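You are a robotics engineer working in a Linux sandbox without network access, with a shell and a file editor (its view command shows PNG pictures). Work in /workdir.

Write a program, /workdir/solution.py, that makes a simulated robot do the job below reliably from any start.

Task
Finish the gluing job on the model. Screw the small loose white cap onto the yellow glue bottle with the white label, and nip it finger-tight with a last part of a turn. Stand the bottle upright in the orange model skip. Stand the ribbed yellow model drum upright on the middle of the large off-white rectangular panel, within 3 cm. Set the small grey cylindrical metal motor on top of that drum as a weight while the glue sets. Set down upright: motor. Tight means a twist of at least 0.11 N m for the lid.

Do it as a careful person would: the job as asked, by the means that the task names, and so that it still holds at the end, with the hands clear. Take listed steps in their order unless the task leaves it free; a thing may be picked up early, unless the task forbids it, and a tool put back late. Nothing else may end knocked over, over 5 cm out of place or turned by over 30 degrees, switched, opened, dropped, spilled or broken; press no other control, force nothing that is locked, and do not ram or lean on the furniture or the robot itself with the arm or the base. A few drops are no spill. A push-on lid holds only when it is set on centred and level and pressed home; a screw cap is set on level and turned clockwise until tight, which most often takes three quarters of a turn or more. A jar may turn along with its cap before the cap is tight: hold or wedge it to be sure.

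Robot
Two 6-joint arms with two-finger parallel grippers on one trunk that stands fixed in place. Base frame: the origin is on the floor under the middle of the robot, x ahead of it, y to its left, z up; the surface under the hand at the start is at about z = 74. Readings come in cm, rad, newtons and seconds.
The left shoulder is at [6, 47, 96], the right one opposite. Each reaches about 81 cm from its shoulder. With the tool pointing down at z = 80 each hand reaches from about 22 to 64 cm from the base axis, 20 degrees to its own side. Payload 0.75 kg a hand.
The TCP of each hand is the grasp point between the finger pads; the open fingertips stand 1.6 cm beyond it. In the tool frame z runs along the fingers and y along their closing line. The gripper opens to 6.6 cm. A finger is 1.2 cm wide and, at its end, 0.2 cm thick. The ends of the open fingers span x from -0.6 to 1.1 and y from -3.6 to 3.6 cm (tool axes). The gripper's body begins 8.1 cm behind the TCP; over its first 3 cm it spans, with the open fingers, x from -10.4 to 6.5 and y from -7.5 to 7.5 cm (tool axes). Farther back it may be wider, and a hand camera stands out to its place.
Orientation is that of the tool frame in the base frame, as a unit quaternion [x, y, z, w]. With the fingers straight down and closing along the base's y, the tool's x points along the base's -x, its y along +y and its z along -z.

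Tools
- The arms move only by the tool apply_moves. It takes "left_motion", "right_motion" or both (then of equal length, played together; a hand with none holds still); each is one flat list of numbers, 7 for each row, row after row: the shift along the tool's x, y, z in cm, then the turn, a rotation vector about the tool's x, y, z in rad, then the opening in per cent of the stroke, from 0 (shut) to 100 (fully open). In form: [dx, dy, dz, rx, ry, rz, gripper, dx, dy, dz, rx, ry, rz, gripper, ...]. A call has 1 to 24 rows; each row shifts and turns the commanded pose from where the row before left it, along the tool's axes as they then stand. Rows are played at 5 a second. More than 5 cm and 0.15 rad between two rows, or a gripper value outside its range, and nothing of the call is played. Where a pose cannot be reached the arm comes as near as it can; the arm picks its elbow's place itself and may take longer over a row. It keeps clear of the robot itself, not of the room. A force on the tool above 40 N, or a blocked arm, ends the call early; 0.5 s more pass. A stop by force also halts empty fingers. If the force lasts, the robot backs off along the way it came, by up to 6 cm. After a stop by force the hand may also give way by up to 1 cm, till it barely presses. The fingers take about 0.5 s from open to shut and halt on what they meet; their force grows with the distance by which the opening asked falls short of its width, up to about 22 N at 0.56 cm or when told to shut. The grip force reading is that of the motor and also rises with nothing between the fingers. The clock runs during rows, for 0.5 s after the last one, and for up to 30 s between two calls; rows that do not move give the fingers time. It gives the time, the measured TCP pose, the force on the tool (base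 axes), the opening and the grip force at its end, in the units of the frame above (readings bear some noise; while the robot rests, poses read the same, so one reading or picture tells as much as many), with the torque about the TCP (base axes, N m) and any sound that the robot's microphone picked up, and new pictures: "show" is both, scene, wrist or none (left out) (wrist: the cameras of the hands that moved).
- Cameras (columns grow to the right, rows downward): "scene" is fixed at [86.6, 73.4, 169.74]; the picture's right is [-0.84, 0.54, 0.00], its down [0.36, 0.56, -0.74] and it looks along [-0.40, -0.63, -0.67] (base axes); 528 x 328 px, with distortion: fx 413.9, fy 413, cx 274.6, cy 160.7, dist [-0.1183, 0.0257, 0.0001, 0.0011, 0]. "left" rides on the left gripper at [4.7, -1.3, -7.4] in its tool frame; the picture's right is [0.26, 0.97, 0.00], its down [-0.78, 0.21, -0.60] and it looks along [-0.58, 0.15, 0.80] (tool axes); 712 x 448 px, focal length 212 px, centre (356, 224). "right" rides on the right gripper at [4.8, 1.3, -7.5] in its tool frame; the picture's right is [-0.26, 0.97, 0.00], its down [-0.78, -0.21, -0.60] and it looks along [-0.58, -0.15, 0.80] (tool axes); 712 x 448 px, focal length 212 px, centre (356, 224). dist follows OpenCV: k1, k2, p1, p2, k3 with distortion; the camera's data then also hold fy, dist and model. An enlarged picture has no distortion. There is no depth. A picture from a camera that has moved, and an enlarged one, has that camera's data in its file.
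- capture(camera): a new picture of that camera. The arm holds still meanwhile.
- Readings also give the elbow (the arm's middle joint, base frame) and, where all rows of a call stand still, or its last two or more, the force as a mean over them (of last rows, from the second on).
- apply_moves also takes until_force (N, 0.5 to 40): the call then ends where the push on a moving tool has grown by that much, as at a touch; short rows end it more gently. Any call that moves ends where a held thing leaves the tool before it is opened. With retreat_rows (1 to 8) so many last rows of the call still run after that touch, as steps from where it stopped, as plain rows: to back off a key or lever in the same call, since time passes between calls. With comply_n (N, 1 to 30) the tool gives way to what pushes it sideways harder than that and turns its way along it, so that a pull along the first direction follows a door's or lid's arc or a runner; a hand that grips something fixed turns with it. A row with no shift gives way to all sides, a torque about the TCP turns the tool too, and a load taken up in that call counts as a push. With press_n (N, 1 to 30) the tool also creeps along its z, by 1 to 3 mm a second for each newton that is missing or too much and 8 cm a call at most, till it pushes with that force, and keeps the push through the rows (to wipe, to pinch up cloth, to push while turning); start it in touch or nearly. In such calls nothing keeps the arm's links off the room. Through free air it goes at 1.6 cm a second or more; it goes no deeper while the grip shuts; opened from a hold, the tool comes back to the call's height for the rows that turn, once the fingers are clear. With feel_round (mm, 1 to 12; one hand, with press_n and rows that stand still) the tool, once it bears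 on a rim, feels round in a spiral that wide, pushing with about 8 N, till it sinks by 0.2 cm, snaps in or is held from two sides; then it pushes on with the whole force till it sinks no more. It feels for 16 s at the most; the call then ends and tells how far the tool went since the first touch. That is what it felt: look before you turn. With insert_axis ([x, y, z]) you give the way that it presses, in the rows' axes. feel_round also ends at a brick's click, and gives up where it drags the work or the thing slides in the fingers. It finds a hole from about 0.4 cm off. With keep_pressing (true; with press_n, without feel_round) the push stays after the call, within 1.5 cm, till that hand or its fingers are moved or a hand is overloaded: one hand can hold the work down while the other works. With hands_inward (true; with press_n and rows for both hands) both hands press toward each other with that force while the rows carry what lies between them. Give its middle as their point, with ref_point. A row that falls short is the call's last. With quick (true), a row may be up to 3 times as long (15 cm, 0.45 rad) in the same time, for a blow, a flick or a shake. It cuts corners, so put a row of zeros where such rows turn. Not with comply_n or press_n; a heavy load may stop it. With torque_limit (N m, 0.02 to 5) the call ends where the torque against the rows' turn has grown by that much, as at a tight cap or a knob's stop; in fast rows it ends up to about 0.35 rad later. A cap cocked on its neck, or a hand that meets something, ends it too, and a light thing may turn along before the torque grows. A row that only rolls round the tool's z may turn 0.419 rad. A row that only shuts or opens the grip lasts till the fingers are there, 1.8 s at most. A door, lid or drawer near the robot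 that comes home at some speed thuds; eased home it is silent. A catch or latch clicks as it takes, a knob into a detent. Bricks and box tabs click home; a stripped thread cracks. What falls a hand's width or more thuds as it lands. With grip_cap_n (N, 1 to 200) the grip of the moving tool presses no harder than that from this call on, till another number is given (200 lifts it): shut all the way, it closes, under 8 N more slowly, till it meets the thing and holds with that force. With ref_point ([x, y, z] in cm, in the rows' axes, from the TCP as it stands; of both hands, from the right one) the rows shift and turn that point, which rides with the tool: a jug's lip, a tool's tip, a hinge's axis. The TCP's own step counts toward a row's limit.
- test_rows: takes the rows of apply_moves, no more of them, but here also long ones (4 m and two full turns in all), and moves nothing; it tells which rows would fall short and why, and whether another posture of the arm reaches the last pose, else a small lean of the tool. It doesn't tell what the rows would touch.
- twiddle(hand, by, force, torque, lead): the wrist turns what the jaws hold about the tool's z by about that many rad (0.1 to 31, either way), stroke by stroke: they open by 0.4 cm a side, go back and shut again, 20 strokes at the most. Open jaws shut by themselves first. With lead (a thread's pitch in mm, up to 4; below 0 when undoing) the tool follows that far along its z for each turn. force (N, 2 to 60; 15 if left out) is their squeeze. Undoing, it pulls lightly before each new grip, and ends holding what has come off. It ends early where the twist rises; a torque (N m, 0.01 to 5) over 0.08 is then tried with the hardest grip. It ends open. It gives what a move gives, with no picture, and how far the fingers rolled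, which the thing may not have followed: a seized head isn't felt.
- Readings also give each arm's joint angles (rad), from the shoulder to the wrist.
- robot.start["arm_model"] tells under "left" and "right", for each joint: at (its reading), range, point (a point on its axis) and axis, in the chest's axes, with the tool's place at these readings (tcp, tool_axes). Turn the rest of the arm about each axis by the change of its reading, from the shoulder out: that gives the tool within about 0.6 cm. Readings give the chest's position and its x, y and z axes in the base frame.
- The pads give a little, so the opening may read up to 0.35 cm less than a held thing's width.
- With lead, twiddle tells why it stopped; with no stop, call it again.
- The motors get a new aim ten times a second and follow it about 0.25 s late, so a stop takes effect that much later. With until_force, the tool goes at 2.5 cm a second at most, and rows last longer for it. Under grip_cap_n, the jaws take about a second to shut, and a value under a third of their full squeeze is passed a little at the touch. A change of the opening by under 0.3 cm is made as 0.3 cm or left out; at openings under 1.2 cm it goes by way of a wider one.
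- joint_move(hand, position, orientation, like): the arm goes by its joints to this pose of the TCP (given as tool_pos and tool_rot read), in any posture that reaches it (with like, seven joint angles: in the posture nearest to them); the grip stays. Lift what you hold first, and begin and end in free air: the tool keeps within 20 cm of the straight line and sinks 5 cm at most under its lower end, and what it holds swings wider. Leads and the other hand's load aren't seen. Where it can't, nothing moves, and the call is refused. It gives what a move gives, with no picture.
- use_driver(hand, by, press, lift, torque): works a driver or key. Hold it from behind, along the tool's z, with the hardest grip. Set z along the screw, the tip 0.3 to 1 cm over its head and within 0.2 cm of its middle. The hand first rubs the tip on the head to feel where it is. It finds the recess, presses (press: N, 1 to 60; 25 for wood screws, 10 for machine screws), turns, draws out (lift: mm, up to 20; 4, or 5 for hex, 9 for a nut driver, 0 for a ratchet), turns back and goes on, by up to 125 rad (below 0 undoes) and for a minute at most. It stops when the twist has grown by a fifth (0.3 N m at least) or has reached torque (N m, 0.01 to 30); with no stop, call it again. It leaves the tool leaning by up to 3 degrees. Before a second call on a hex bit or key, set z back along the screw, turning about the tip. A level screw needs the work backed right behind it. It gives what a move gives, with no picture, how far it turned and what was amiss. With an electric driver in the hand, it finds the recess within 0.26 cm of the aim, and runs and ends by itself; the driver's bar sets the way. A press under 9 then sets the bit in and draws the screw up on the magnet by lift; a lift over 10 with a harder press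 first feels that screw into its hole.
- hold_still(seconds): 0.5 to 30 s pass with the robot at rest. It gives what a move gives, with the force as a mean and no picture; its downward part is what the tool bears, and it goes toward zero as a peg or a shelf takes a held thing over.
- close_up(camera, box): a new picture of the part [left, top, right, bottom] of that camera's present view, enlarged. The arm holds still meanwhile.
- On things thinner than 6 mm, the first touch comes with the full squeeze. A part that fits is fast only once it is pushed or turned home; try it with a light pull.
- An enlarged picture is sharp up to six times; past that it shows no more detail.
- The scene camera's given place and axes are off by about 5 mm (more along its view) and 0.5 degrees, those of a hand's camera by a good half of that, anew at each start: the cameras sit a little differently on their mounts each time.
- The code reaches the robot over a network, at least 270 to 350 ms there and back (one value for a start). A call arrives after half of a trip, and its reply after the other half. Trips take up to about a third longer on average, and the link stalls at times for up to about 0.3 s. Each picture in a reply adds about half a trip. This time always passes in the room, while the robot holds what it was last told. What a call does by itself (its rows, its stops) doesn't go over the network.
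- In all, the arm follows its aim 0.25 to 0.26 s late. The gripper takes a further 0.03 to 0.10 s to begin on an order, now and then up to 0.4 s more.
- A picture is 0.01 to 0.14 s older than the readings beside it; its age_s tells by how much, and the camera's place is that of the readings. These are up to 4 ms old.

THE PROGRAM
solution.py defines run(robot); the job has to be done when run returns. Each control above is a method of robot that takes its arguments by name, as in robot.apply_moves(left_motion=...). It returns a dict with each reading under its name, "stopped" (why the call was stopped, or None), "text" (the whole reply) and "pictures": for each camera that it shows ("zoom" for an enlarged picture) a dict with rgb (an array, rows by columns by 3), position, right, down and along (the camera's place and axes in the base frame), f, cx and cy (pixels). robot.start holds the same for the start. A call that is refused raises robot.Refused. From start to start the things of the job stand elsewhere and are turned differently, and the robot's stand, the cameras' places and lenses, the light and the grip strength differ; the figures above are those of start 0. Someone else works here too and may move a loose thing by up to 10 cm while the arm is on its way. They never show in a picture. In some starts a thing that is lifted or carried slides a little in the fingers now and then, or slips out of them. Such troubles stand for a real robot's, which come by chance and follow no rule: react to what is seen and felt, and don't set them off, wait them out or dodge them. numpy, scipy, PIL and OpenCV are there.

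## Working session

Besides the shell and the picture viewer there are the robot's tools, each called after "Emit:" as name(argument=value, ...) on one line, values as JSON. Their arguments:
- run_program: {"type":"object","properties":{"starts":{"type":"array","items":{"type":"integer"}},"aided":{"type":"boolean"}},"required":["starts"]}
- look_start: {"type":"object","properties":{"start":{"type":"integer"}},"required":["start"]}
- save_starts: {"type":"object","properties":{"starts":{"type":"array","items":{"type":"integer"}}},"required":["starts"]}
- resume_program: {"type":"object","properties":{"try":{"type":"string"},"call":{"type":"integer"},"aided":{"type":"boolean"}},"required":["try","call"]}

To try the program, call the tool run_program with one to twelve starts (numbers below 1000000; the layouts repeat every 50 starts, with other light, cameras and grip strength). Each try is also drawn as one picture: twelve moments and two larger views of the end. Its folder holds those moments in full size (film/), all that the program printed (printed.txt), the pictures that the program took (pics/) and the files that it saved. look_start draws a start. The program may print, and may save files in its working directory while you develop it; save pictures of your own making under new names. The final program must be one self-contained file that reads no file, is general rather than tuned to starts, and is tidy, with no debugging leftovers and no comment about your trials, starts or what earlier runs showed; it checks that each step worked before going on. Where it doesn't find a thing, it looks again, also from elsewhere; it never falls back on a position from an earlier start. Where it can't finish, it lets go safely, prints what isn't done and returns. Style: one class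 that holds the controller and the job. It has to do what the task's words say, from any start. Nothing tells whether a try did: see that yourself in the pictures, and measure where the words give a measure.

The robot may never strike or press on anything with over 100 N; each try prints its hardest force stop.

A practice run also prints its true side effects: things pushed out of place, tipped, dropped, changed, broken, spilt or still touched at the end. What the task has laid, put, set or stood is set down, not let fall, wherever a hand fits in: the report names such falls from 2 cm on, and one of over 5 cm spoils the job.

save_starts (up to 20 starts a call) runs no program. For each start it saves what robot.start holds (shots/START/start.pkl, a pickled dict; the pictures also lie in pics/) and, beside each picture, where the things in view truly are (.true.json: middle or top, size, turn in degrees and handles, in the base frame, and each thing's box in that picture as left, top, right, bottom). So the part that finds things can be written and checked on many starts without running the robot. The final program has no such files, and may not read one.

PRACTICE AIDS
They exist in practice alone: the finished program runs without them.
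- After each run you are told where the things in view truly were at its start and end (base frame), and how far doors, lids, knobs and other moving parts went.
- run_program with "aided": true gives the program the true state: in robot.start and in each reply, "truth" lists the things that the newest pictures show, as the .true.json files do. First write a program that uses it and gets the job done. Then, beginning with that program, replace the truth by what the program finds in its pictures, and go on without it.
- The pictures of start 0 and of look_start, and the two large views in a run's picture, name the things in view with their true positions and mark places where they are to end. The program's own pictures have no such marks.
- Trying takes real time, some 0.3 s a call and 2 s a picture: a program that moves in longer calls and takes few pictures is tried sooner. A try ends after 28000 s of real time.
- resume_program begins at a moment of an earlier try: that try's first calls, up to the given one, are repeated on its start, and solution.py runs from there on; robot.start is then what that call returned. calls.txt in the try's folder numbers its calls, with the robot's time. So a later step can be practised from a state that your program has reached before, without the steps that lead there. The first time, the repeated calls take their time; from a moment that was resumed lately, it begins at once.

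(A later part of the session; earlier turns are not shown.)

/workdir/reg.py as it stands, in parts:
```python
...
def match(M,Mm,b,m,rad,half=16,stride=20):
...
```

Emit:
run_program(starts=[0,1,2,4,5,6,7,8], aided=true)

```text
start 0: the program ran to its end; ended at 389 s after 227 calls; force stops 0; side effects: none; picture: runs/024_start0/film.png
truly, at the start (base frame, cm): glue bottle middle [37.6, -4.4, 78.9], turned -98.0 degrees; model skip middle [58.0, -19.5, 76.3], turned 0.0 degrees; yellow model drum middle [49.9, -6.7, 77.1], turned -100.0 degrees; spare floor panel middle [42.2, 15.5, 74.4], turned -7.0 degrees; drive motor middle [31.9, 3.3, 76.8], turned -26.0 degrees; lid middle [49.0, 2.0, 74.8], turned -90.0 degrees; model timber middle [66.0, -27.5, 74.7], turned -104.0 degrees; model timber middle [63.5, -33.8, 74.7], turned -85.0 degrees; cup of nuts middle [70.5, -18.5, 77.0], turned -90.0 degrees; yellow duster middle [67.3, -4.4, 74.0], its own corners [[57.3, 6.0, 74.1], [56.7, -13.8, 74.1], [76.6, -14.4, 74.2], [77.2, 5.3, 74.1]], 100% lying open; model timber middle [65.0, -36.0, 74.7], turned -86.0 degrees; spare wheel middle [57.0, -44.5, 75.1], turned -90.0 degrees
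truly, at the end (base frame, cm): glue bottle middle [57.3, -19.8, 79.3], turned -135.0 degrees; model skip middle [58.0, -19.5, 76.3], turned 0.0 degrees; yellow model drum middle [42.2, 15.6, 77.9], turned -90.0 degrees; spare floor panel middle [42.2, 15.5, 74.4], turned -7.0 degrees; drive motor middle [42.0, 15.5, 83.9], turned -8.0 degrees; near cab door middle [27.5, -74.5, 89.9], turned to 0.0 degrees (shut 0.0, open 80.0); stray screw middle [51.4, 34.3, 74.2], turned -111.0 degrees; far cab door middle [44.9, -74.5, 89.9], turned to 0.0 degrees (shut 0.0, open 80.0); spare wheel middle [57.0, -44.5, 75.1], turned -90.0 degrees; stray screw middle [53.2, -25.7, 74.2], turned -106.0 degrees; loading ramp middle [57.0, 47.7, 74.6], turned -90.0 degrees; lid middle [57.3, -19.8, 83.7], turned -72.0 degrees; truck front wheels middle [36.2, -76.5, 78.3], turned to -0.0 degrees (shut 0.0, open 360.0); model truck middle [36.2, -95.7, 88.5], turned -90.0 degrees
truly, parts that move: near cab door turns from 0 (shut) to 80 (open) degrees: 0 at the start, 0 to 0 on the way, 0 at the end; far cab door turns from 0 (shut) to 80 (open) degrees: 0 at the start, 0 to 0 on the way, 0 at the end; truck front wheels turns from 0 (shut) to 360 (open) degrees: -0 at the start, -0 to -0 on the way, -0 at the end
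bottle r l0 c0.0 [38. -4.]>[ 32. -14.] | cap r l35 c3.4 [49.  3.]>[ 38. -24.] | set_cap_on@92 | tighten@123 | bottle r l10 c0.6 [ 32. -14.]>[ 58. -19.] | drum l l42 c2.6 [50. -6.]>[42. 16.] | motor l l0 c0.0 [32.  4.]>[42. 16.] | take_stock@227
open: []

start 1: the program ran to its end; ended at 489 s after 263 calls; force stops 0; side effects: none; picture: runs/024_start1/film.png
truly, at the start (base frame, cm): glue bottle middle [40.7, -6.3, 78.9], turned -88.0 degrees; model skip middle [58.0, -19.5, 76.3], turned 0.0 degrees; yellow model drum middle [29.2, -15.1, 77.1], turned 136.0 degrees; spare floor panel middle [39.3, 16.4, 74.4], turned -36.0 degrees; drive motor middle [47.0, -7.2, 76.8], turned -50.0 degrees; lid middle [49.0, 2.0, 74.8], turned -90.0 degrees; stray screw middle [53.0, 15.5, 74.2], turned -35.0 degrees; spare wheel middle [57.0, -44.5, 75.1], turned -90.0 degrees; model timber middle [63.5, -33.8, 74.7], turned -85.0 degrees; model timber middle [66.0, -27.5, 74.7], turned -104.0 degrees; model timber middle [65.0, -36.0, 74.7], turned -86.0 degrees; cup of nuts middle [70.5, -18.5, 77.0], turned -90.0 degrees; paint brush middle [66.4, 9.1, 74.5], turned 5.0 degrees; green battery middle [58.0, -55.0, 75.0], turned -86.0 degrees
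truly, at the end (base frame, cm): glue bottle middle [57.3, -19.8, 79.3], turned -102.0 degrees; model skip middle [58.0, -19.5, 76.3], turned 0.0 degrees; yellow model drum middle [39.7, 16.4, 77.9], turned 164.0 degrees; spare floor panel middle [39.3, 16.4, 74.4], turned -36.0 degrees; drive motor middle [39.7, 16.4, 83.9], turned -39.0 degrees; near cab door middle [27.5, -74.5, 89.9], turned to 0.0 degrees (shut 0.0, open 80.0); stray screw middle [54.1, -38.1, 74.2], turned 20.0 degrees; far cab door middle [44.9, -74.5, 89.9], turned to 0.0 degrees (shut 0.0, open 80.0); spare wheel middle [57.0, -44.5, 75.1], turned -90.0 degrees; stray screw middle [53.2, -25.7, 74.2], turned -106.0 degrees; lid middle [57.3, -19.8, 83.7], turned -178.0 degrees; loading ramp middle [57.0, 47.7, 74.6], turned -90.0 degrees; truck front wheels middle [36.2, -76.5, 78.3], turned to -0.0 degrees (shut 0.0, open 360.0); green battery middle [58.0, -55.0, 75.0], turned -86.0 degrees; model truck middle [36.2, -95.7, 88.5], turned -90.0 degrees
truly, parts that move: near cab door turns from 0 (shut) to 80 (open) degrees: 0 at the start, 0 to 0 on the way, 0 at the end; far cab door turns from 0 (shut) to 80 (open) degrees: 0 at the start, 0 to 0 on the way, 0 at the end; truck front wheels turns from 0 (shut) to 360 (open) degrees: -0 at the start, -0 to -0 on the way, -0 at the end
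bottle r l0 c0.1 [40. -6.]>[34. -6.] | cap r l20 c2.0 [49.  2.]>[ 42. -14.] | !! carry @55: the right arm stopped: stopped in row 4 (right hand): the held thing left the tool; the commanded pose is now the measured one | take_stock@65 | cap r l28 c2.0 [48.  3.]>[ 44. -14.] | !! pick_up @68: the cap has been moved | take_stock@75 | cap r l20 c1.7 [47.  2.]>[ 42. -14.] | set_cap_on@128 | tighten@159 | bottle r l10 c0.8 [34. -6.]>[ 57. -19.] | drum l l28 c2.1 [ 29. -15.]>[39. 17.] | motor l l28 c2.3 [47. -7.]>[39. 17.] | take_stock@263
open: []

start 2: the program ran to its end; ended at 600 s after 329 calls; force stops 0; side effects: none; picture: runs/024_start2/film.png
truly, at the start (base frame, cm): glue bottle middle [42.5, -12.6, 78.9], turned 86.0 degrees; model skip middle [53.0, -19.5, 76.3], turned 0.0 degrees; yellow model drum middle [26.7, -9.9, 77.1], turned -1.0 degrees; spare floor panel middle [29.2, 17.5, 74.4], turned -56.0 degrees; drive motor middle [25.5, 0.5, 76.8], turned -162.0 degrees; lid middle [44.0, 2.0, 74.8], turned -90.0 degrees; stray screw middle [48.0, 15.5, 74.2], turned -35.0 degrees; stray screw middle [48.2, -25.7, 74.2], turned -106.0 degrees; paint brush middle [61.4, 9.1, 74.5], turned 5.0 degrees; model timber middle [58.5, -33.8, 74.7], turned -85.0 degrees; model timber middle [61.0, -27.5, 74.7], turned -104.0 degrees; yellow duster middle [62.3, -4.4, 74.0], its own corners [[52.3, 6.0, 74.1], [51.7, -13.8, 74.1], [71.6, -14.4, 74.2], [72.2, 5.3, 74.1]], 100% lying open; paint stirrer middle [64.1, 13.4, 74.4], turned -10.0 degrees; cup of nuts middle [65.5, -18.5, 77.0], turned -90.0 degrees; spare wheel middle [52.0, -44.5, 75.1], turned -90.0 degrees; model timber middle [60.0, -36.0, 74.7], turned -86.0 degrees
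truly, at the end (base frame, cm): glue bottle middle [52.3, -19.9, 79.3], turned 75.0 degrees; model skip middle [53.0, -19.5, 76.3], turned 0.0 degrees; yellow model drum middle [29.7, 17.0, 77.9], turned 26.0 degrees; spare floor panel middle [29.2, 17.5, 74.4], turned -56.0 degrees; drive motor middle [29.7, 17.0, 83.9], turned -156.0 degrees; stray screw middle [46.4, 34.3, 74.2], turned -111.0 degrees; near cab door middle [22.5, -74.5, 89.9], turned to 0.0 degrees (shut 0.0, open 80.0); lid middle [52.3, -19.9, 83.7], turned -125.0 degrees; spare wheel middle [52.0, -44.5, 75.1], turned -90.0 degrees; stray screw middle [48.2, -25.7, 74.2], turned -106.0 degrees; loading ramp middle [52.0, 47.7, 74.6], turned -90.0 degrees; far cab door middle [39.9, -74.5, 89.9], turned to 0.0 degrees (shut 0.0, open 80.0); green battery middle [53.0, -55.0, 75.0], turned -86.0 degrees; stray screw middle [48.0, 15.5, 74.2], turned -35.0 degrees; model timber middle [58.5, -33.8, 74.7], turned -85.0 degrees; truck front wheels middle [31.2, -76.5, 78.3], turned to -0.0 degrees (shut 0.0, open 360.0)
truly, parts that move: near cab door turns from 0 (shut) to 80 (open) degrees: 0 at the start, 0 to 0 on the way, 0 at the end; far cab door turns from 0 (shut) to 80 (open) degrees: 0 at the start, 0 to 0 on the way, 0 at the end; truck front wheels turns from 0 (shut) to 360 (open) degrees: -0 at the start, -0 to -0 on the way, -0 at the end
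cap r l20 c1.2 [44.  2.]>[ 40. -24.] | set_cap_on@91 | tighten@116 | bottle r l0 c0.0 [ 43. -13.]>[ 53. -20.] | drum l l10 c0.9 [ 27. -10.]>[29. 17.] | !! pick_up @151: the drum is not where it was | take_stock@172 | drum l l10 c1.0 [ 27. -10.]>[29. 17.] | motor l l0 c0.0 [25.  0.]>[29. 17.] | !! carry @208: the motor does not sit well in the fingers | take_stock@244 | motor l l0 c0.0 [34. -1.]>[29. 17.] | !! carry @255: the motor does not sit well in the fingers | take_stock@287 | motor l l0 c0.0 [34.  0.]>[29. 17.] | take_stock@329
open: []

start 4: the program ran to its end; ended at 357 s after 219 calls; force stops 0; side effects: none; picture: runs/024_start4/film.png
truly, at the start (base frame, cm): glue bottle middle [44.5, -6.7, 78.9], turned -143.0 degrees; model skip middle [58.0, -14.5, 76.3], turned 0.0 degrees; yellow model drum middle [34.2, -14.2, 77.1], turned -84.0 degrees; spare floor panel middle [35.8, 13.9, 74.4], turned 0.0 degrees; drive motor middle [29.8, 3.0, 76.8], turned -176.0 degrees; lid middle [49.0, 7.0, 74.8], turned -90.0 degrees; spare wheel middle [57.0, -39.5, 75.1], turned -90.0 degrees; model timber middle [63.5, -28.8, 74.7], turned -85.0 degrees; model timber middle [66.0, -22.5, 74.7], turned -104.0 degrees; model timber middle [65.0, -31.0, 74.7], turned -86.0 degrees; cup of nuts middle [70.5, -13.5, 77.0], turned -90.0 degrees; stray screw middle [53.0, 20.5, 74.2], turned -35.0 degrees
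truly, at the end (base frame, cm): glue bottle middle [57.7, -14.4, 79.3], turned -159.0 degrees; model skip middle [58.0, -14.5, 76.3], turned 0.0 degrees; yellow model drum middle [35.9, 14.6, 77.9], turned -69.0 degrees; spare floor panel middle [35.8, 13.9, 74.4], turned 0.0 degrees; drive motor middle [35.9, 14.5, 83.9], turned -163.0 degrees; near cab door middle [27.5, -69.5, 89.9], turned to 0.0 degrees (shut 0.0, open 80.0); far cab door middle [44.9, -69.5, 89.9], turned to 0.0 degrees (shut 0.0, open 80.0); stray screw middle [51.4, 39.3, 74.2], turned -111.0 degrees; truck front wheels middle [36.2, -71.5, 78.3], turned to -0.0 degrees (shut 0.0, open 360.0); model truck middle [36.2, -90.7, 88.5], turned -90.0 degrees; spare wheel middle [57.0, -39.5, 75.1], turned -90.0 degrees; loading ramp middle [57.0, 52.7, 74.6], turned -90.0 degrees; stray screw middle [53.0, 20.5, 74.2], turned -35.0 degrees; green battery middle [58.0, -50.0, 75.0], turned -86.0 degrees
truly, parts that move: far cab door turns from 0 (shut) to 80 (open) degrees: 0 at the start, 0 to 0 on the way, 0 at the end; near cab door turns from 0 (shut) to 80 (open) degrees: 0 at the start, 0 to 0 on the way, 0 at the end; truck front wheels turns from 0 (shut) to 360 (open) degrees: -0 at the start, -0 to -0 on the way, -0 at the end
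cap r l35 c3.6 [49.  7.]>[ 44. -22.] | !! carry @41: the right arm stopped: stopped in row 6 (right hand): the held thing left the tool; the commanded pose is now the measured one | take_stock@51 | !! pick_up @62: the cap has been moved | take_stock@74 | set_cap_on@99 | tighten@133 | bottle r l20 c1.0 [45. -7.]>[ 58. -15.] | drum r l42 c2.2 [ 34. -15.]>[36. 14.] | motor l l0 c0.0 [30.  3.]>[36. 14.] | take_stock@219
open: []

start 5: the program ran to its end; ended at 324 s after 197 calls; force stops 0; side effects: none; picture: runs/024_start5/film.png
truly, at the start (base frame, cm): glue bottle middle [47.2, -13.7, 78.9], turned 155.0 degrees; model skip middle [58.0, -24.5, 76.3], turned 0.0 degrees; yellow model drum middle [44.1, -27.5, 77.1], turned -90.0 degrees; spare floor panel middle [41.5, 17.3, 74.4], turned 81.0 degrees; drive motor middle [32.8, -4.2, 76.8], turned -74.0 degrees; lid middle [49.0, -3.0, 74.8], turned -90.0 degrees; stray screw middle [53.2, -30.7, 74.2], turned -106.0 degrees; stray screw middle [51.4, 29.3, 74.2], turned -111.0 degrees; paint brush middle [66.4, 4.1, 74.5], turned 5.0 degrees; paint stirrer middle [69.1, 8.4, 74.4], turned -10.0 degrees; model timber middle [63.5, -38.8, 74.7], turned -85.0 degrees; model timber middle [66.0, -32.5, 74.7], turned -104.0 degrees; yellow duster middle [67.3, -9.4, 74.0], its own corners [[57.3, 1.0, 74.1], [56.7, -18.8, 74.1], [76.6, -19.4, 74.2], [77.2, 0.3, 74.1]], 100% lying open; spare wheel middle [57.0, -49.5, 75.1], turned -90.0 degrees; cup of nuts middle [70.5, -23.5, 77.0], turned -90.0 degrees
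truly, at the end (base frame, cm): glue bottle middle [47.7, -14.2, 78.9], turned 146.0 degrees; model skip middle [58.0, -24.5, 76.3], turned 0.0 degrees; yellow model drum middle [44.1, -27.5, 77.1], turned -90.0 degrees; spare floor panel middle [41.5, 17.3, 74.4], turned 81.0 degrees; drive motor middle [32.8, -4.2, 76.8], turned -74.0 degrees; lid middle [36.2, -21.5, 74.8], turned -95.0 degrees; stray screw middle [54.1, -43.1, 74.2], turned 20.0 degrees; stray screw middle [53.2, -30.7, 74.2], turned -106.0 degrees; near cab door middle [27.5, -79.5, 89.9], turned to 0.0 degrees (shut 0.0, open 80.0); spare wheel middle [57.0, -49.5, 75.1], turned -90.0 degrees
truly, parts that move: near cab door turns from 0 (shut) to 80 (open) degrees: 0 at the start, 0 to 0 on the way, 0 at the end
cap r l10 c1.8 [49. -3.]>[ 36. -22.] | !! hold_bottle @62: the fingers have missed the bottle | take_stock@72 | !! hold_bottle @87: the fingers have missed the bottle | take_stock@97 | !! hold_bottle @112: the fingers have missed the bottle | take_stock@122 | !! hold_bottle @137: the fingers have missed the bottle | take_stock@147 | !! hold_bottle @162: the fingers have missed the bottle | take_stock@172 | !! hold_bottle @187: the fingers have missed the bottle | take_stock@197
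open: ['screw the cap on', 'stand the bottle on the skip', 'stand the drum on the panel', 'stand the motor on the drum']

start 6: the program ran to its end; ended at 1153 s after 570 calls; force stops 0; side effects: none; picture: runs/024_start6/film.png
truly, at the start (base frame, cm): glue bottle middle [47.5, -5.7, 78.9], turned -99.0 degrees; model skip middle [58.0, -19.5, 76.3], turned 0.0 degrees; yellow model drum middle [32.1, -10.7, 77.1], turned 85.0 degrees; spare floor panel middle [35.2, 15.8, 74.4], turned -59.0 degrees; drive motor middle [40.4, -10.4, 76.8], turned -52.0 degrees; lid middle [49.0, 2.0, 74.8], turned -90.0 degrees; paint brush middle [66.4, 9.1, 74.5], turned 5.0 degrees; yellow duster middle [67.3, -4.4, 74.0], its own corners [[57.3, 6.0, 74.1], [56.7, -13.8, 74.1], [76.6, -14.4, 74.2], [77.2, 5.3, 74.1]], 100% lying open; paint stirrer middle [69.1, 13.4, 74.4], turned -10.0 degrees; spare wheel middle [57.0, -44.5, 75.1], turned -90.0 degrees
truly, at the end (base frame, cm): glue bottle middle [57.5, -19.4, 79.3], turned -117.0 degrees; model skip middle [58.0, -19.5, 76.3], turned 0.0 degrees; yellow model drum middle [33.8, -4.5, 77.1], turned 85.0 degrees; spare floor panel middle [35.2, 15.8, 74.4], turned -59.0 degrees; drive motor middle [40.4, -10.4, 76.8], turned -52.0 degrees; near cab door middle [27.5, -74.5, 89.9], turned to 0.0 degrees (shut 0.0, open 80.0); stray screw middle [51.4, 34.3, 74.2], turned -111.0 degrees; far cab door middle [44.9, -74.5, 89.9], turned to 0.0 degrees (shut 0.0, open 80.0); spare wheel middle [57.0, -44.5, 75.1], turned -90.0 degrees; stray screw middle [53.2, -25.7, 74.2], turned -106.0 degrees; loading ramp middle [57.0, 47.7, 74.6], turned -90.0 degrees; lid middle [57.5, -19.4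, 83.7], turned -103.0 degrees; truck front wheels middle [36.2, -76.5, 78.3], turned to -0.0 degrees (shut 0.0, open 360.0); green battery middle [58.0, -55.0, 75.0], turned -86.0 degrees
truly, parts that move: near cab door turns from 0 (shut) to 80 (open) degrees: 0 at the start, 0 to 0 on the way, 0 at the end; far cab door turns from 0 (shut) to 80 (open) degrees: 0 at the start, 0 to 0 on the way, 0 at the end; truck front wheels turns from 0 (shut) to 360 (open) degrees: -0 at the start, -0 to -0 on the way, -0 at the end
bottle r l10 c0.5 [47. -5.]>[36. -2.] | cap r l20 c1.8 [49.  2.]>[ 38. -18.] | set_cap_on@126 | tighten@161 | bottle r l10 c0.5 [36. -2.]>[ 58. -19.] | drum l l20 c1.5 [ 32. -11.]>[35. 16.] | !! pick_up @195: the drum has been moved | !! take_stock @230: not found: skip, bottle | !! take_stock @264: not found: skip, bottle | !! take_stock @298: not found: skip, bottle | !! take_stock @332: not found: skip, bottle | !! take_stock @366: not found: skip, bottle | !! take_stock @400: not found: skip, bottle | !! take_stock @434: not found: skip, bottle | !! take_stock @468: not found: skip, bottle | !! take_stock @502: not found: skip, bottle | !! take_stock @536: not found: skip, bottle | !! take_stock @570: not found: skip, bottle
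open: ['stand the bottle on the skip', 'stand the drum on the panel', 'stand the motor on the drum']

start 7: the program ran to its end; ended at 500 s after 274 calls; force stops 0; side effects: none; picture: runs/024_start7/film.png
truly, at the start (base frame, cm): glue bottle middle [43.2, -12.4, 78.9], turned 175.0 degrees; model skip middle [58.0, -24.5, 76.3], turned 0.0 degrees; yellow model drum middle [33.8, -13.0, 77.1], turned -20.0 degrees; spare floor panel middle [35.2, 15.4, 74.4], turned -165.0 degrees; drive motor middle [29.1, -1.8, 76.8], turned -137.0 degrees; lid middle [49.0, -3.0, 74.8], turned -90.0 degrees; stray screw middle [51.4, 29.3, 74.2], turned -111.0 degrees; paint brush middle [66.4, 4.1, 74.5], turned 5.0 degrees; model timber middle [66.0, -32.5, 74.7], turned -104.0 degrees; model timber middle [63.5, -38.8, 74.7], turned -85.0 degrees; paint stirrer middle [69.1, 8.4, 74.4], turned -10.0 degrees; cup of nuts middle [70.5, -23.5, 77.0], turned -90.0 degrees; spare wheel middle [57.0, -49.5, 75.1], turned -90.0 degrees; model timber middle [65.0, -41.0, 74.7], turned -86.0 degrees
truly, at the end (base frame, cm): glue bottle middle [57.3, -24.6, 79.3], turned 163.0 degrees; model skip middle [58.0, -24.5, 76.3], turned 0.0 degrees; yellow model drum middle [35.2, 15.2, 77.9], turned -2.0 degrees; spare floor panel middle [35.2, 15.4, 74.4], turned -165.0 degrees; drive motor middle [35.6, 14.8, 83.9], turned -120.0 degrees; stray screw middle [51.4, 29.3, 74.2], turned -111.0 degrees; lid middle [57.3, -24.6, 83.7], turned -69.0 degrees; near cab door middle [27.5, -79.5, 89.9], turned to 0.0 degrees (shut 0.0, open 80.0); loading ramp middle [57.0, 42.7, 74.6], turned -90.0 degrees; spare wheel middle [57.0, -49.5, 75.1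], turned -90.0 degrees
truly, parts that move: near cab door turns from 0 (shut) to 80 (open) degrees: 0 at the start, 0 to 0 on the way, 0 at the end
cap r l10 c1.5 [49. -3.]>[ 42. -24.] | !! set_cap_on @82: the bottle is not where it was | take_stock@121 | set_cap_on@165 | tighten@190 | bottle r l0 c0.2 [ 44. -13.]>[ 58. -25.] | drum l l28 c2.1 [ 34. -13.]>[35. 15.] | motor l l0 c0.0 [29. -2.]>[35. 15.] | take_stock@274
open: []

start 8: the program ran to its end; ended at 369 s after 237 calls; force stops 0; side effects: none; picture: runs/024_start8/film.png
truly, at the start (base frame, cm): glue bottle middle [44.9, -1.9, 78.9], turned -149.0 degrees; model skip middle [63.0, -14.5, 76.3], turned 0.0 degrees; yellow model drum middle [52.0, -15.7, 77.1], turned 133.0 degrees; spare floor panel middle [49.1, 19.9, 74.4], turned -82.0 degrees; drive motor middle [36.9, -3.7, 76.8], turned 177.0 degrees; lid middle [54.0, 7.0, 74.8], turned -90.0 degrees
truly, at the end (base frame, cm): glue bottle middle [38.2, 12.9, 78.9], turned -144.0 degrees; model skip middle [63.0, -14.5, 76.3], turned 0.0 degrees; yellow model drum middle [52.0, -15.7, 77.1], turned 133.0 degrees; spare floor panel middle [49.1, 19.9, 74.4], turned -82.0 degrees; drive motor middle [36.9, -3.7, 76.8], turned 177.0 degrees; near cab door middle [32.5, -69.5, 89.9], turned to 0.0 degrees (shut 0.0, open 80.0); far cab door middle [49.9, -69.5, 89.9], turned to 0.0 degrees (shut 0.0, open 80.0); truck front wheels middle [41.2, -71.5, 78.3], turned to -0.0 degrees (shut 0.0, open 360.0); model truck middle [41.2, -90.7, 88.5], turned -90.0 degrees
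truly, parts that move: near cab door turns from 0 (shut) to 80 (open) degrees: 0 at the start, 0 to 0 on the way, 0 at the end; far cab door turns from 0 (shut) to 80 (open) degrees: 0 at the start, 0 to 0 on the way, 0 at the end; truck front wheels turns from 0 (shut) to 360 (open) degrees: -0 at the start, -0 to -0 on the way, -0 at the end
bottle l l20 c1.2 [45. -2.]>[38. 14.] | cap l l10 c1.4 [54.  7.]>[38. 26.] | !! carry @58: the cap does not sit well in the fingers | take_stock@75 | cap l l10 c1.0 [50.  6.]>[38. 26.] | !! carry @89: the cap does not sit well in the fingers | take_stock@108 | cap l l10 c1.0 [50.  6.]>[38. 26.] | !! carry @122: the cap does not sit well in the fingers | take_stock@140 | cap l l10 c1.0 [51.  5.]>[38. 26.] | !! carry @154: the cap does not sit well in the fingers | take_stock@175 | cap l l10 c0.9 [50.  6.]>[38. 26.] | !! carry @186: the cap does not sit well in the fingers | take_stock@203 | cap l l10 c0.9 [50.  6.]>[38. 26.] | !! carry @217: the cap does not sit well in the fingers | take_stock@237
open: ['screw the cap on', 'stand the bottle on the skip', 'stand the drum on the panel', 'stand the motor on the drum']
```

```bash
cd /workdir/runs; g(){ echo "--- $1"; grep -v -e "^  File" -e "^    [a-z~^ ]*\(self\|r=\|raise\|try\|step\|return\|\^\|~\)" -e Traceback -e saved -e "^job.Setback" 024_start$1/log.txt | grep -B$3 -A$4 -m1 "$2" | cut -c1-170; }; g 1 "!! carry" 8 14; g 4 "!! carry" 4 3; g 4 "!! pick_up" 5 1;  g 5 "!! hold" 6 0; g 7 "!! set_cap" 12 0; g 2 "!! pick" 4 0; g 2 "!! carry" 5 0
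```

```text
--- 1
  look 8 call 47 right [48.51  2.21 77.15] shift [ 0.05 -0.03  0.  ] 0.3deg
    seen cap [48.57  2.33 74.  ] d [-0.01  0.03] true [49.0, 2.0, 74.8]
      truth 53 lid [48.9, 1.9, 74.8] > [48.8, 1.8, 76.5] tilt 1
  look 9 call 54 right [48.56  2.24 78.87] shift [-0.01  0.    0.09] 0.2deg
    load cap [1.25 0.02 2.84] d [0.11 0.02 0.01] tilt [-0.4   0.68] z 75.78 true [75.8, 77.4] 1 score 0.97 w 2.04
== carry   call 54 t 106.7
      truth 55 lid [48.8, 1.8, 76.6] > [47.6, 1.6, 74.8] tilt 0
      call 55 apply_moves STOP stopped in row 4 (right hand): the held thing left the tool; the commanded pose is now the measured one []
!! carry @55: the right arm stopped: stopped in row 4 (right hand): the held thing left the tool; the commanded pose is now the measured one
Setback: the right arm stopped: stopped in row 4 (right hand): the held thing left the tool; the commanded pose is now the measured one
== clear_hands  call 55 t 109.7
== take_stock  call 59 t 119.5
== cap_bottle  call 65 t 119.5
== transfer cap   call 65 t 119.5
   cap r l28 c2.0 [48.  3.]>[ 44. -14.]
== pick_up cap  call 65 t 119.5
  look 10 call 68 right [47.89  3.32 82.03] shift [0.02 0.05 0.07] 0.1deg
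    seen cap [47.23  1.93 74.  ] d [-0.67 -1.42] true [47.6, 1.6, 74.8]
!! pick_up @68: the cap has been moved
Setback: the cap has been moved
== clear_hands  call 68 t 133.7
== take_stock  call 69 t 139.2
== cap_bottle  call 75 t 139.2
--- 4
  look 6 call 40 right [ 43.87 -14.78  80.86] shift [-0.04 -0.02  0.07] 0.2deg
    load cap [1.91 0.03 2.58] d [ 0.01  0.   -0.01] tilt [-0.13  0.52] z 77.65 true [77.6, 79.3] 2 score 0.99 w 2.0
      truth 41 lid [43.7, -14.6, 78.5] > [42.9, -18.9, 74.8] tilt 0
      call 41 apply_moves STOP stopped in row 6 (right hand): the held thing left the tool; the commanded pose is now the measured one []
!! carry @41: the right arm stopped: stopped in row 6 (right hand): the held thing left the tool; the commanded pose is now the measured one
Setback: the right arm stopped: stopped in row 6 (right hand): the held thing left the tool; the commanded pose is now the measured one
== clear_hands  call 41 t 81.5
== take_stock  call 45 t 89.8
--- 4
    neck call 56 [44.94 -7.11 73.84] d [ 0.3  -0.17 -0.16] score 0.82 cam [40.    0.81 80.29]
    neck call 58 [44.96 -7.12 73.78] d [ 0.02 -0.02 -0.07] score 0.92 cam [40.35  0.74 77.91]
== pick_up cap  call 60 t 109.1
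  look 10 call 62 right [ 42.75 -16.    82.17] shift [-0.05  0.08 -0.13] 0.1deg
    seen cap [ 43.16 -19.09  74.  ] d [ 0.16 -3.43] true [42.9, -18.9, 74.8]
!! pick_up @62: the cap has been moved
Setback: the cap has been moved
--- 5
== cap_bottle  call 48 t 90.3
== hold_bottle  call 50 t 95.4
  look 8 call 52 left [44.06 -9.49 87.23] shift [-0.23 -0.34 -0.21] 0.3deg
    seen bottle [ 47.45 -13.97  74.  ] d [-0.01  0.04] true [47.2, -13.7, 78.9]
    neck call 55 [ 47.35 -13.88  74.16] d [-0.11  0.09  0.16] score 0.92 cam [41.33 -6.67 79.72]
    neck call 57 [ 47.36 -13.88  74.2 ] d [ 0.01 -0.    0.03] score 0.93 cam [41.21 -6.46 77.57]
!! hold_bottle @62: the fingers have missed the bottle
--- 7
    load cap [0.01 0.   1.7 ] d [ 0.   -0.   -0.01] tilt [-0.24  0.38] z 85.19 true [85.2, 86.8] 0 score 0.94 w 2.02
      truth 75 lid [42.8, -17.4, 86.0] > [43.1, -12.6, 88.6] tilt 0
  look 16 call 76 right [ 43.33 -12.68  89.42] shift [-0.02 -0.05 -0.03] 0.2deg
    load cap [-0.   -0.    1.71] d [-0.01 -0.    0.01] tilt [-0.24  0.21] z 87.71 true [87.8, 89.4] 0 score 0.94 w 2.02
    seen bottle [ 43.54 -13.09  74.  ] d [ 0.14 -0.57] true [43.3, -12.6, 79.8]
== set_cap_on  call 76 t 134.0
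      truth 77 lid [43.1, -12.6, 88.6] > [43.4, -12.8, 85.4] tilt 0
  look 17 call 78 right [ 43.55 -12.88  86.27] shift [-0.03  0.02  0.03] 0.1deg
    load cap [-0.    0.    1.71] d [ 0.  0. -0.] tilt [ 0.25 -0.16] z 84.57 true [84.6, 86.2] 0 score 0.88 w 2.02
    seen bottle [ 43.64 -13.    74.  ] d [0.1  0.09] true [43.4, -12.5, 79.7]
  look 18 call 82 right [ 43.01 -12.54  85.18] shift [ 0.03 -0.   -0.02] 0.2deg
    load cap [0.03 0.   1.68] d [ 0.03 -0.   -0.03] tilt [-0.23  0.92] z 83.50 true [83.5, 85.1] 1 score 0.65 w 2.02
!! set_cap_on @82: the bottle is not where it was
--- 2
== transfer drum   panel call 148 t 294.9
   drum l l10 c0.9 [ 27. -10.]>[29. 17.]
== pick_up drum  call 149 t 299.9
  look 30 call 151 left [50.9   5.79 96.  ] REG FAILED
!! pick_up @151: the drum is not where it was
--- 2
  look 47 call 206 left [25.47 -0.08 79.91] shift [-0.   -0.02  0.01] 0.1deg
    load motor [0.26 0.01 4.24] d [ 0.07  0.01 -0.08] tilt [-0.14  0.11] z 75.67 true [75.5, 81.2] 0 score 0.97 w 3.63
== carry   drum call 206 t 393.5
      truth 207 drive motor [25.5, 0.5, 78.3] > [28.1, 11.7, 83.6] tilt 0
  look 48 call 208 left [28.1  11.14 86.93] shift [-0.01  0.1   0.02] 0.1deg
!! carry @208: the motor does not sit well in the fingers
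```

```bash
cd /workdir && cat > loads.py <<'EOF'
import re,sys,numpy as np
for f in sys.argv[1:]:
    for l in open(f+'/log.txt'):
        m=re.match(r'\s+load (\w+) \[(.*?)\] d \[(.*?)\] tilt \[(.*?)\] z (\S+) true \[(\S+), \S+\] (\d+) score (\S+) w (\S+)',l)
        if m:
            d=np.array(m[3].split(),float); t=np.array(m[4].split(),float)
            if np.abs(d).max()>0.3 or int(m[7])>=3 or abs(float(m[5])-float(m[6]))>0.35 or not float(m[8])>0.6: print(f[-7:],m[1],'d',d,'tilt',t,'true',m[7],'dz %.2f'%(float(m[5])-float(m[6])),'score',m[8],'w',m[9])
EOF
python3 loads.py runs/024_start{0,1,2,4,5,6,7} | cut -c1-120; grep -n -A12 "== hold_bottle" runs/024_start7/log.txt | head -16 | cut -c1-140; grep -h "truth.*glue" runs/024_start{5,7}/log.txt | head -5; sed -n 55,64p runs/024_start7/calls.txt; grep -h "seen skip\|seen panel" runs/024_start*/log.txt | cut -c1-100
```

```text
_start0 bottle d [ 0.08  0.02 -0.55] tilt [-0.86  1.44] true 0 dz 0.60 score 0.66 w 3.83
_start0 bottle d [-0.09 -0.02  0.54] tilt [ 1.01 -1.63] true 1 dz 0.12 score 0.94 w 3.83
_start0 bottle d [-0.46 -0.04  0.1 ] tilt [ 1.36 -2.45] true 0 dz 0.07 score 0.71 w 3.83
_start1 bottle d [-0.6  -0.06  0.13] tilt [ 1.45 -3.4 ] true 0 dz -0.02 score 0.63 w 3.84
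_start2 cap d [ 0.03  0.   -0.04] tilt [0.48 0.18] true 0 dz 0.13 score 0.60 w 2.04
_start2 bottle d [0.29 0.06 0.25] tilt [-0.7   1.32] true 0 dz 1.30 score 0.57 w 3.81
_start2 bottle d [ 0.02 -0.    0.28] tilt [0.36 0.06] true 1 dz 1.32 score 0.67 w 3.81
_start2 bottle d [-0.03 -0.01  0.24] tilt [ 0.16 -0.19] true 1 dz 1.09 score 0.71 w 3.81
_start2 bottle d [-0.67  0.02  0.53] tilt [ 3.11 -5.77] true 1 dz 0.51 score 0.74 w 3.81
_start2 motor d [0.31 0.03 0.54] tilt [-3.97 -2.28] true 0 dz 1.36 score 0.61 w 3.55
_start2 motor d [-0.49 -0.04  0.33] tilt [-5.05 -3.13] true 0 dz 1.00 score 0.67 w 3.55
_start4 cap d [ 0.    0.   -0.01] tilt [0.56 0.15] true 3 dz 0.00 score 0.99 w 2.0
_start4 bottle d [ 0.01 -0.03  0.01] tilt [-0.11 -0.36] true 0 dz -0.02 score 0.59 w 3.85
_start4 motor d [ 0.22 -0.02 -0.09] tilt [1.11 1.88] true 3 dz 0.08 score 0.87 w 3.59
_start6 cap d [ 0.08  0.04 -0.11] tilt [0.44 0.81] true 1 dz 0.35 score 0.91 w 2.04
_start6 cap d [ 0.15  0.03 -0.17] tilt [0.94 1.07] true 1 dz 0.40 score 0.77 w 2.04
_start6 bottle d [-0.48 -0.02  0.11] tilt [ 1.49 -2.28] true 0 dz 0.17 score 0.62 w 3.89
_start7 bottle d [-0.31 -0.05  0.03] tilt [ 0.33 -1.69] true 1 dz 0.03 score 0.79 w 3.82
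31:== hold_bottle  call 49 t 91.4
32-  look 9 call 51 left [40.37 -7.52 87.16] shift [ 0.29 -0.1   0.1 ] 0.3deg
33-    seen bottle [ 43.4  -12.52  74.  ] d [ 0.02 -0.03] true [43.2, -12.4, 78.9]
34-    neck call 56 [ 43.46 -12.81  73.91] d [ 0.05 -0.29 -0.09] score 0.89 cam [39.47 -4.39 80.27]
35-    neck call 58 [ 43.53 -12.83  73.88] d [ 0.08 -0.01 -0.03] score 0.96 cam [39.57 -4.62 77.62]
36-== pick_up cap  call 63 t 114.0
37-  look 12 call 66 right [ 42.33 -23.84  80.02] shift [-0.02 -0.02  0.01] 0.0deg
38-    seen cap [ 42.13 -24.    74.  ] d [-0.  0.] true [41.9, -24.0, 74.8]
39-  look 13 call 68 right [ 42.34 -23.91  76.61] shift [-0.03 -0.05  0.02] 0.0deg
40-    seen cap [ 42.13 -24.01  74.  ] d [ 0.   -0.01] true [41.9, -24.0, 74.8]
41-      truth 71 lid [41.8, -23.9, 74.8] > [41.8, -24.0, 76.7] tilt 0
42-  look 14 call 72 right [ 42.08 -24.    77.63] shift [ 0.01  0.04 -0.01] 0.1deg
43-    load cap [0.01 0.   1.71] d [0.05 0.   0.03] tilt [-0.   -0.03] z 75.92 true [75.9, 77.5] 0 score 0.90 w 2.02
--
103:== hold_bottle  call 121 t 228.1
104-  look 30 call 123 left [40.7  -8.06 87.24] shift [0.12 0.04 0.03] 0.2deg
      truth 99 glue bottle [43.3, -12.8, 80.1] > [43.6, -13.4, 79.0] tilt 4
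      truth 208 glue bottle [43.9, -12.7, 78.9] > [43.9, -12.8, 80.6] tilt 0
      truth 210 glue bottle [43.9, -12.8, 80.7] > [52.8, -16.5, 84.5] tilt 1
      truth 212 glue bottle [52.8, -16.5, 84.5] > [57.6, -24.5, 85.1] tilt 0
      truth 214 glue bottle [57.6, -24.5, 85.1] > [57.9, -24.5, 80.2] tilt 1
55 105.0 s apply_moves
56 105.4 s capture
57 107.3 s apply_moves
58 107.7 s capture
59 109.0 s apply_moves
60 110.0 s apply_moves
61 111.2 s apply_moves
62 112.2 s apply_moves
63 114.0 s apply_moves
64 117.2 s apply_moves
    seen skip [ 57.94 -18.77  74.  ] d [-0.43 -0.01] true [58.0, -19.5, 76.3]
    seen panel [42.46 16.3  74.  ] d [0.08 0.08] true [42.2, 15.5, 74.4]
    seen skip [ 57.13 -19.22  74.  ] d [-0.32  0.01] true [58.0, -19.5, 76.3]
    seen panel [39.   16.72 74.  ] d [0.01 0.01] true [39.3, 16.4, 74.4]
    seen skip [ 52.77 -19.82  74.  ] d [-0.52  0.02] true [53.0, -19.5, 76.3]
    seen panel [29.19 16.87 74.  ] d [ 0.16 -0.26] true [29.2, 17.5, 74.4]
    seen skip [ 57.83 -14.61  74.  ] d [-0.32  0.01] true [58.0, -14.5, 76.3]
    seen panel [35.78 13.81 74.  ] d [-0.11  0.23] true [35.8, 13.9, 74.4]
    seen skip [ 57.72 -19.38  74.  ] d [-0.06 -0.  ] true [58.0, -19.5, 76.3]
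    seen skip [ 57.91 -24.5   74.  ] d [-0.18  0.01] true [58.0, -24.5, 76.3]
    seen panel [35.39 15.17 74.  ] d [-0. -0.] true [35.2, 15.4, 74.4]
```

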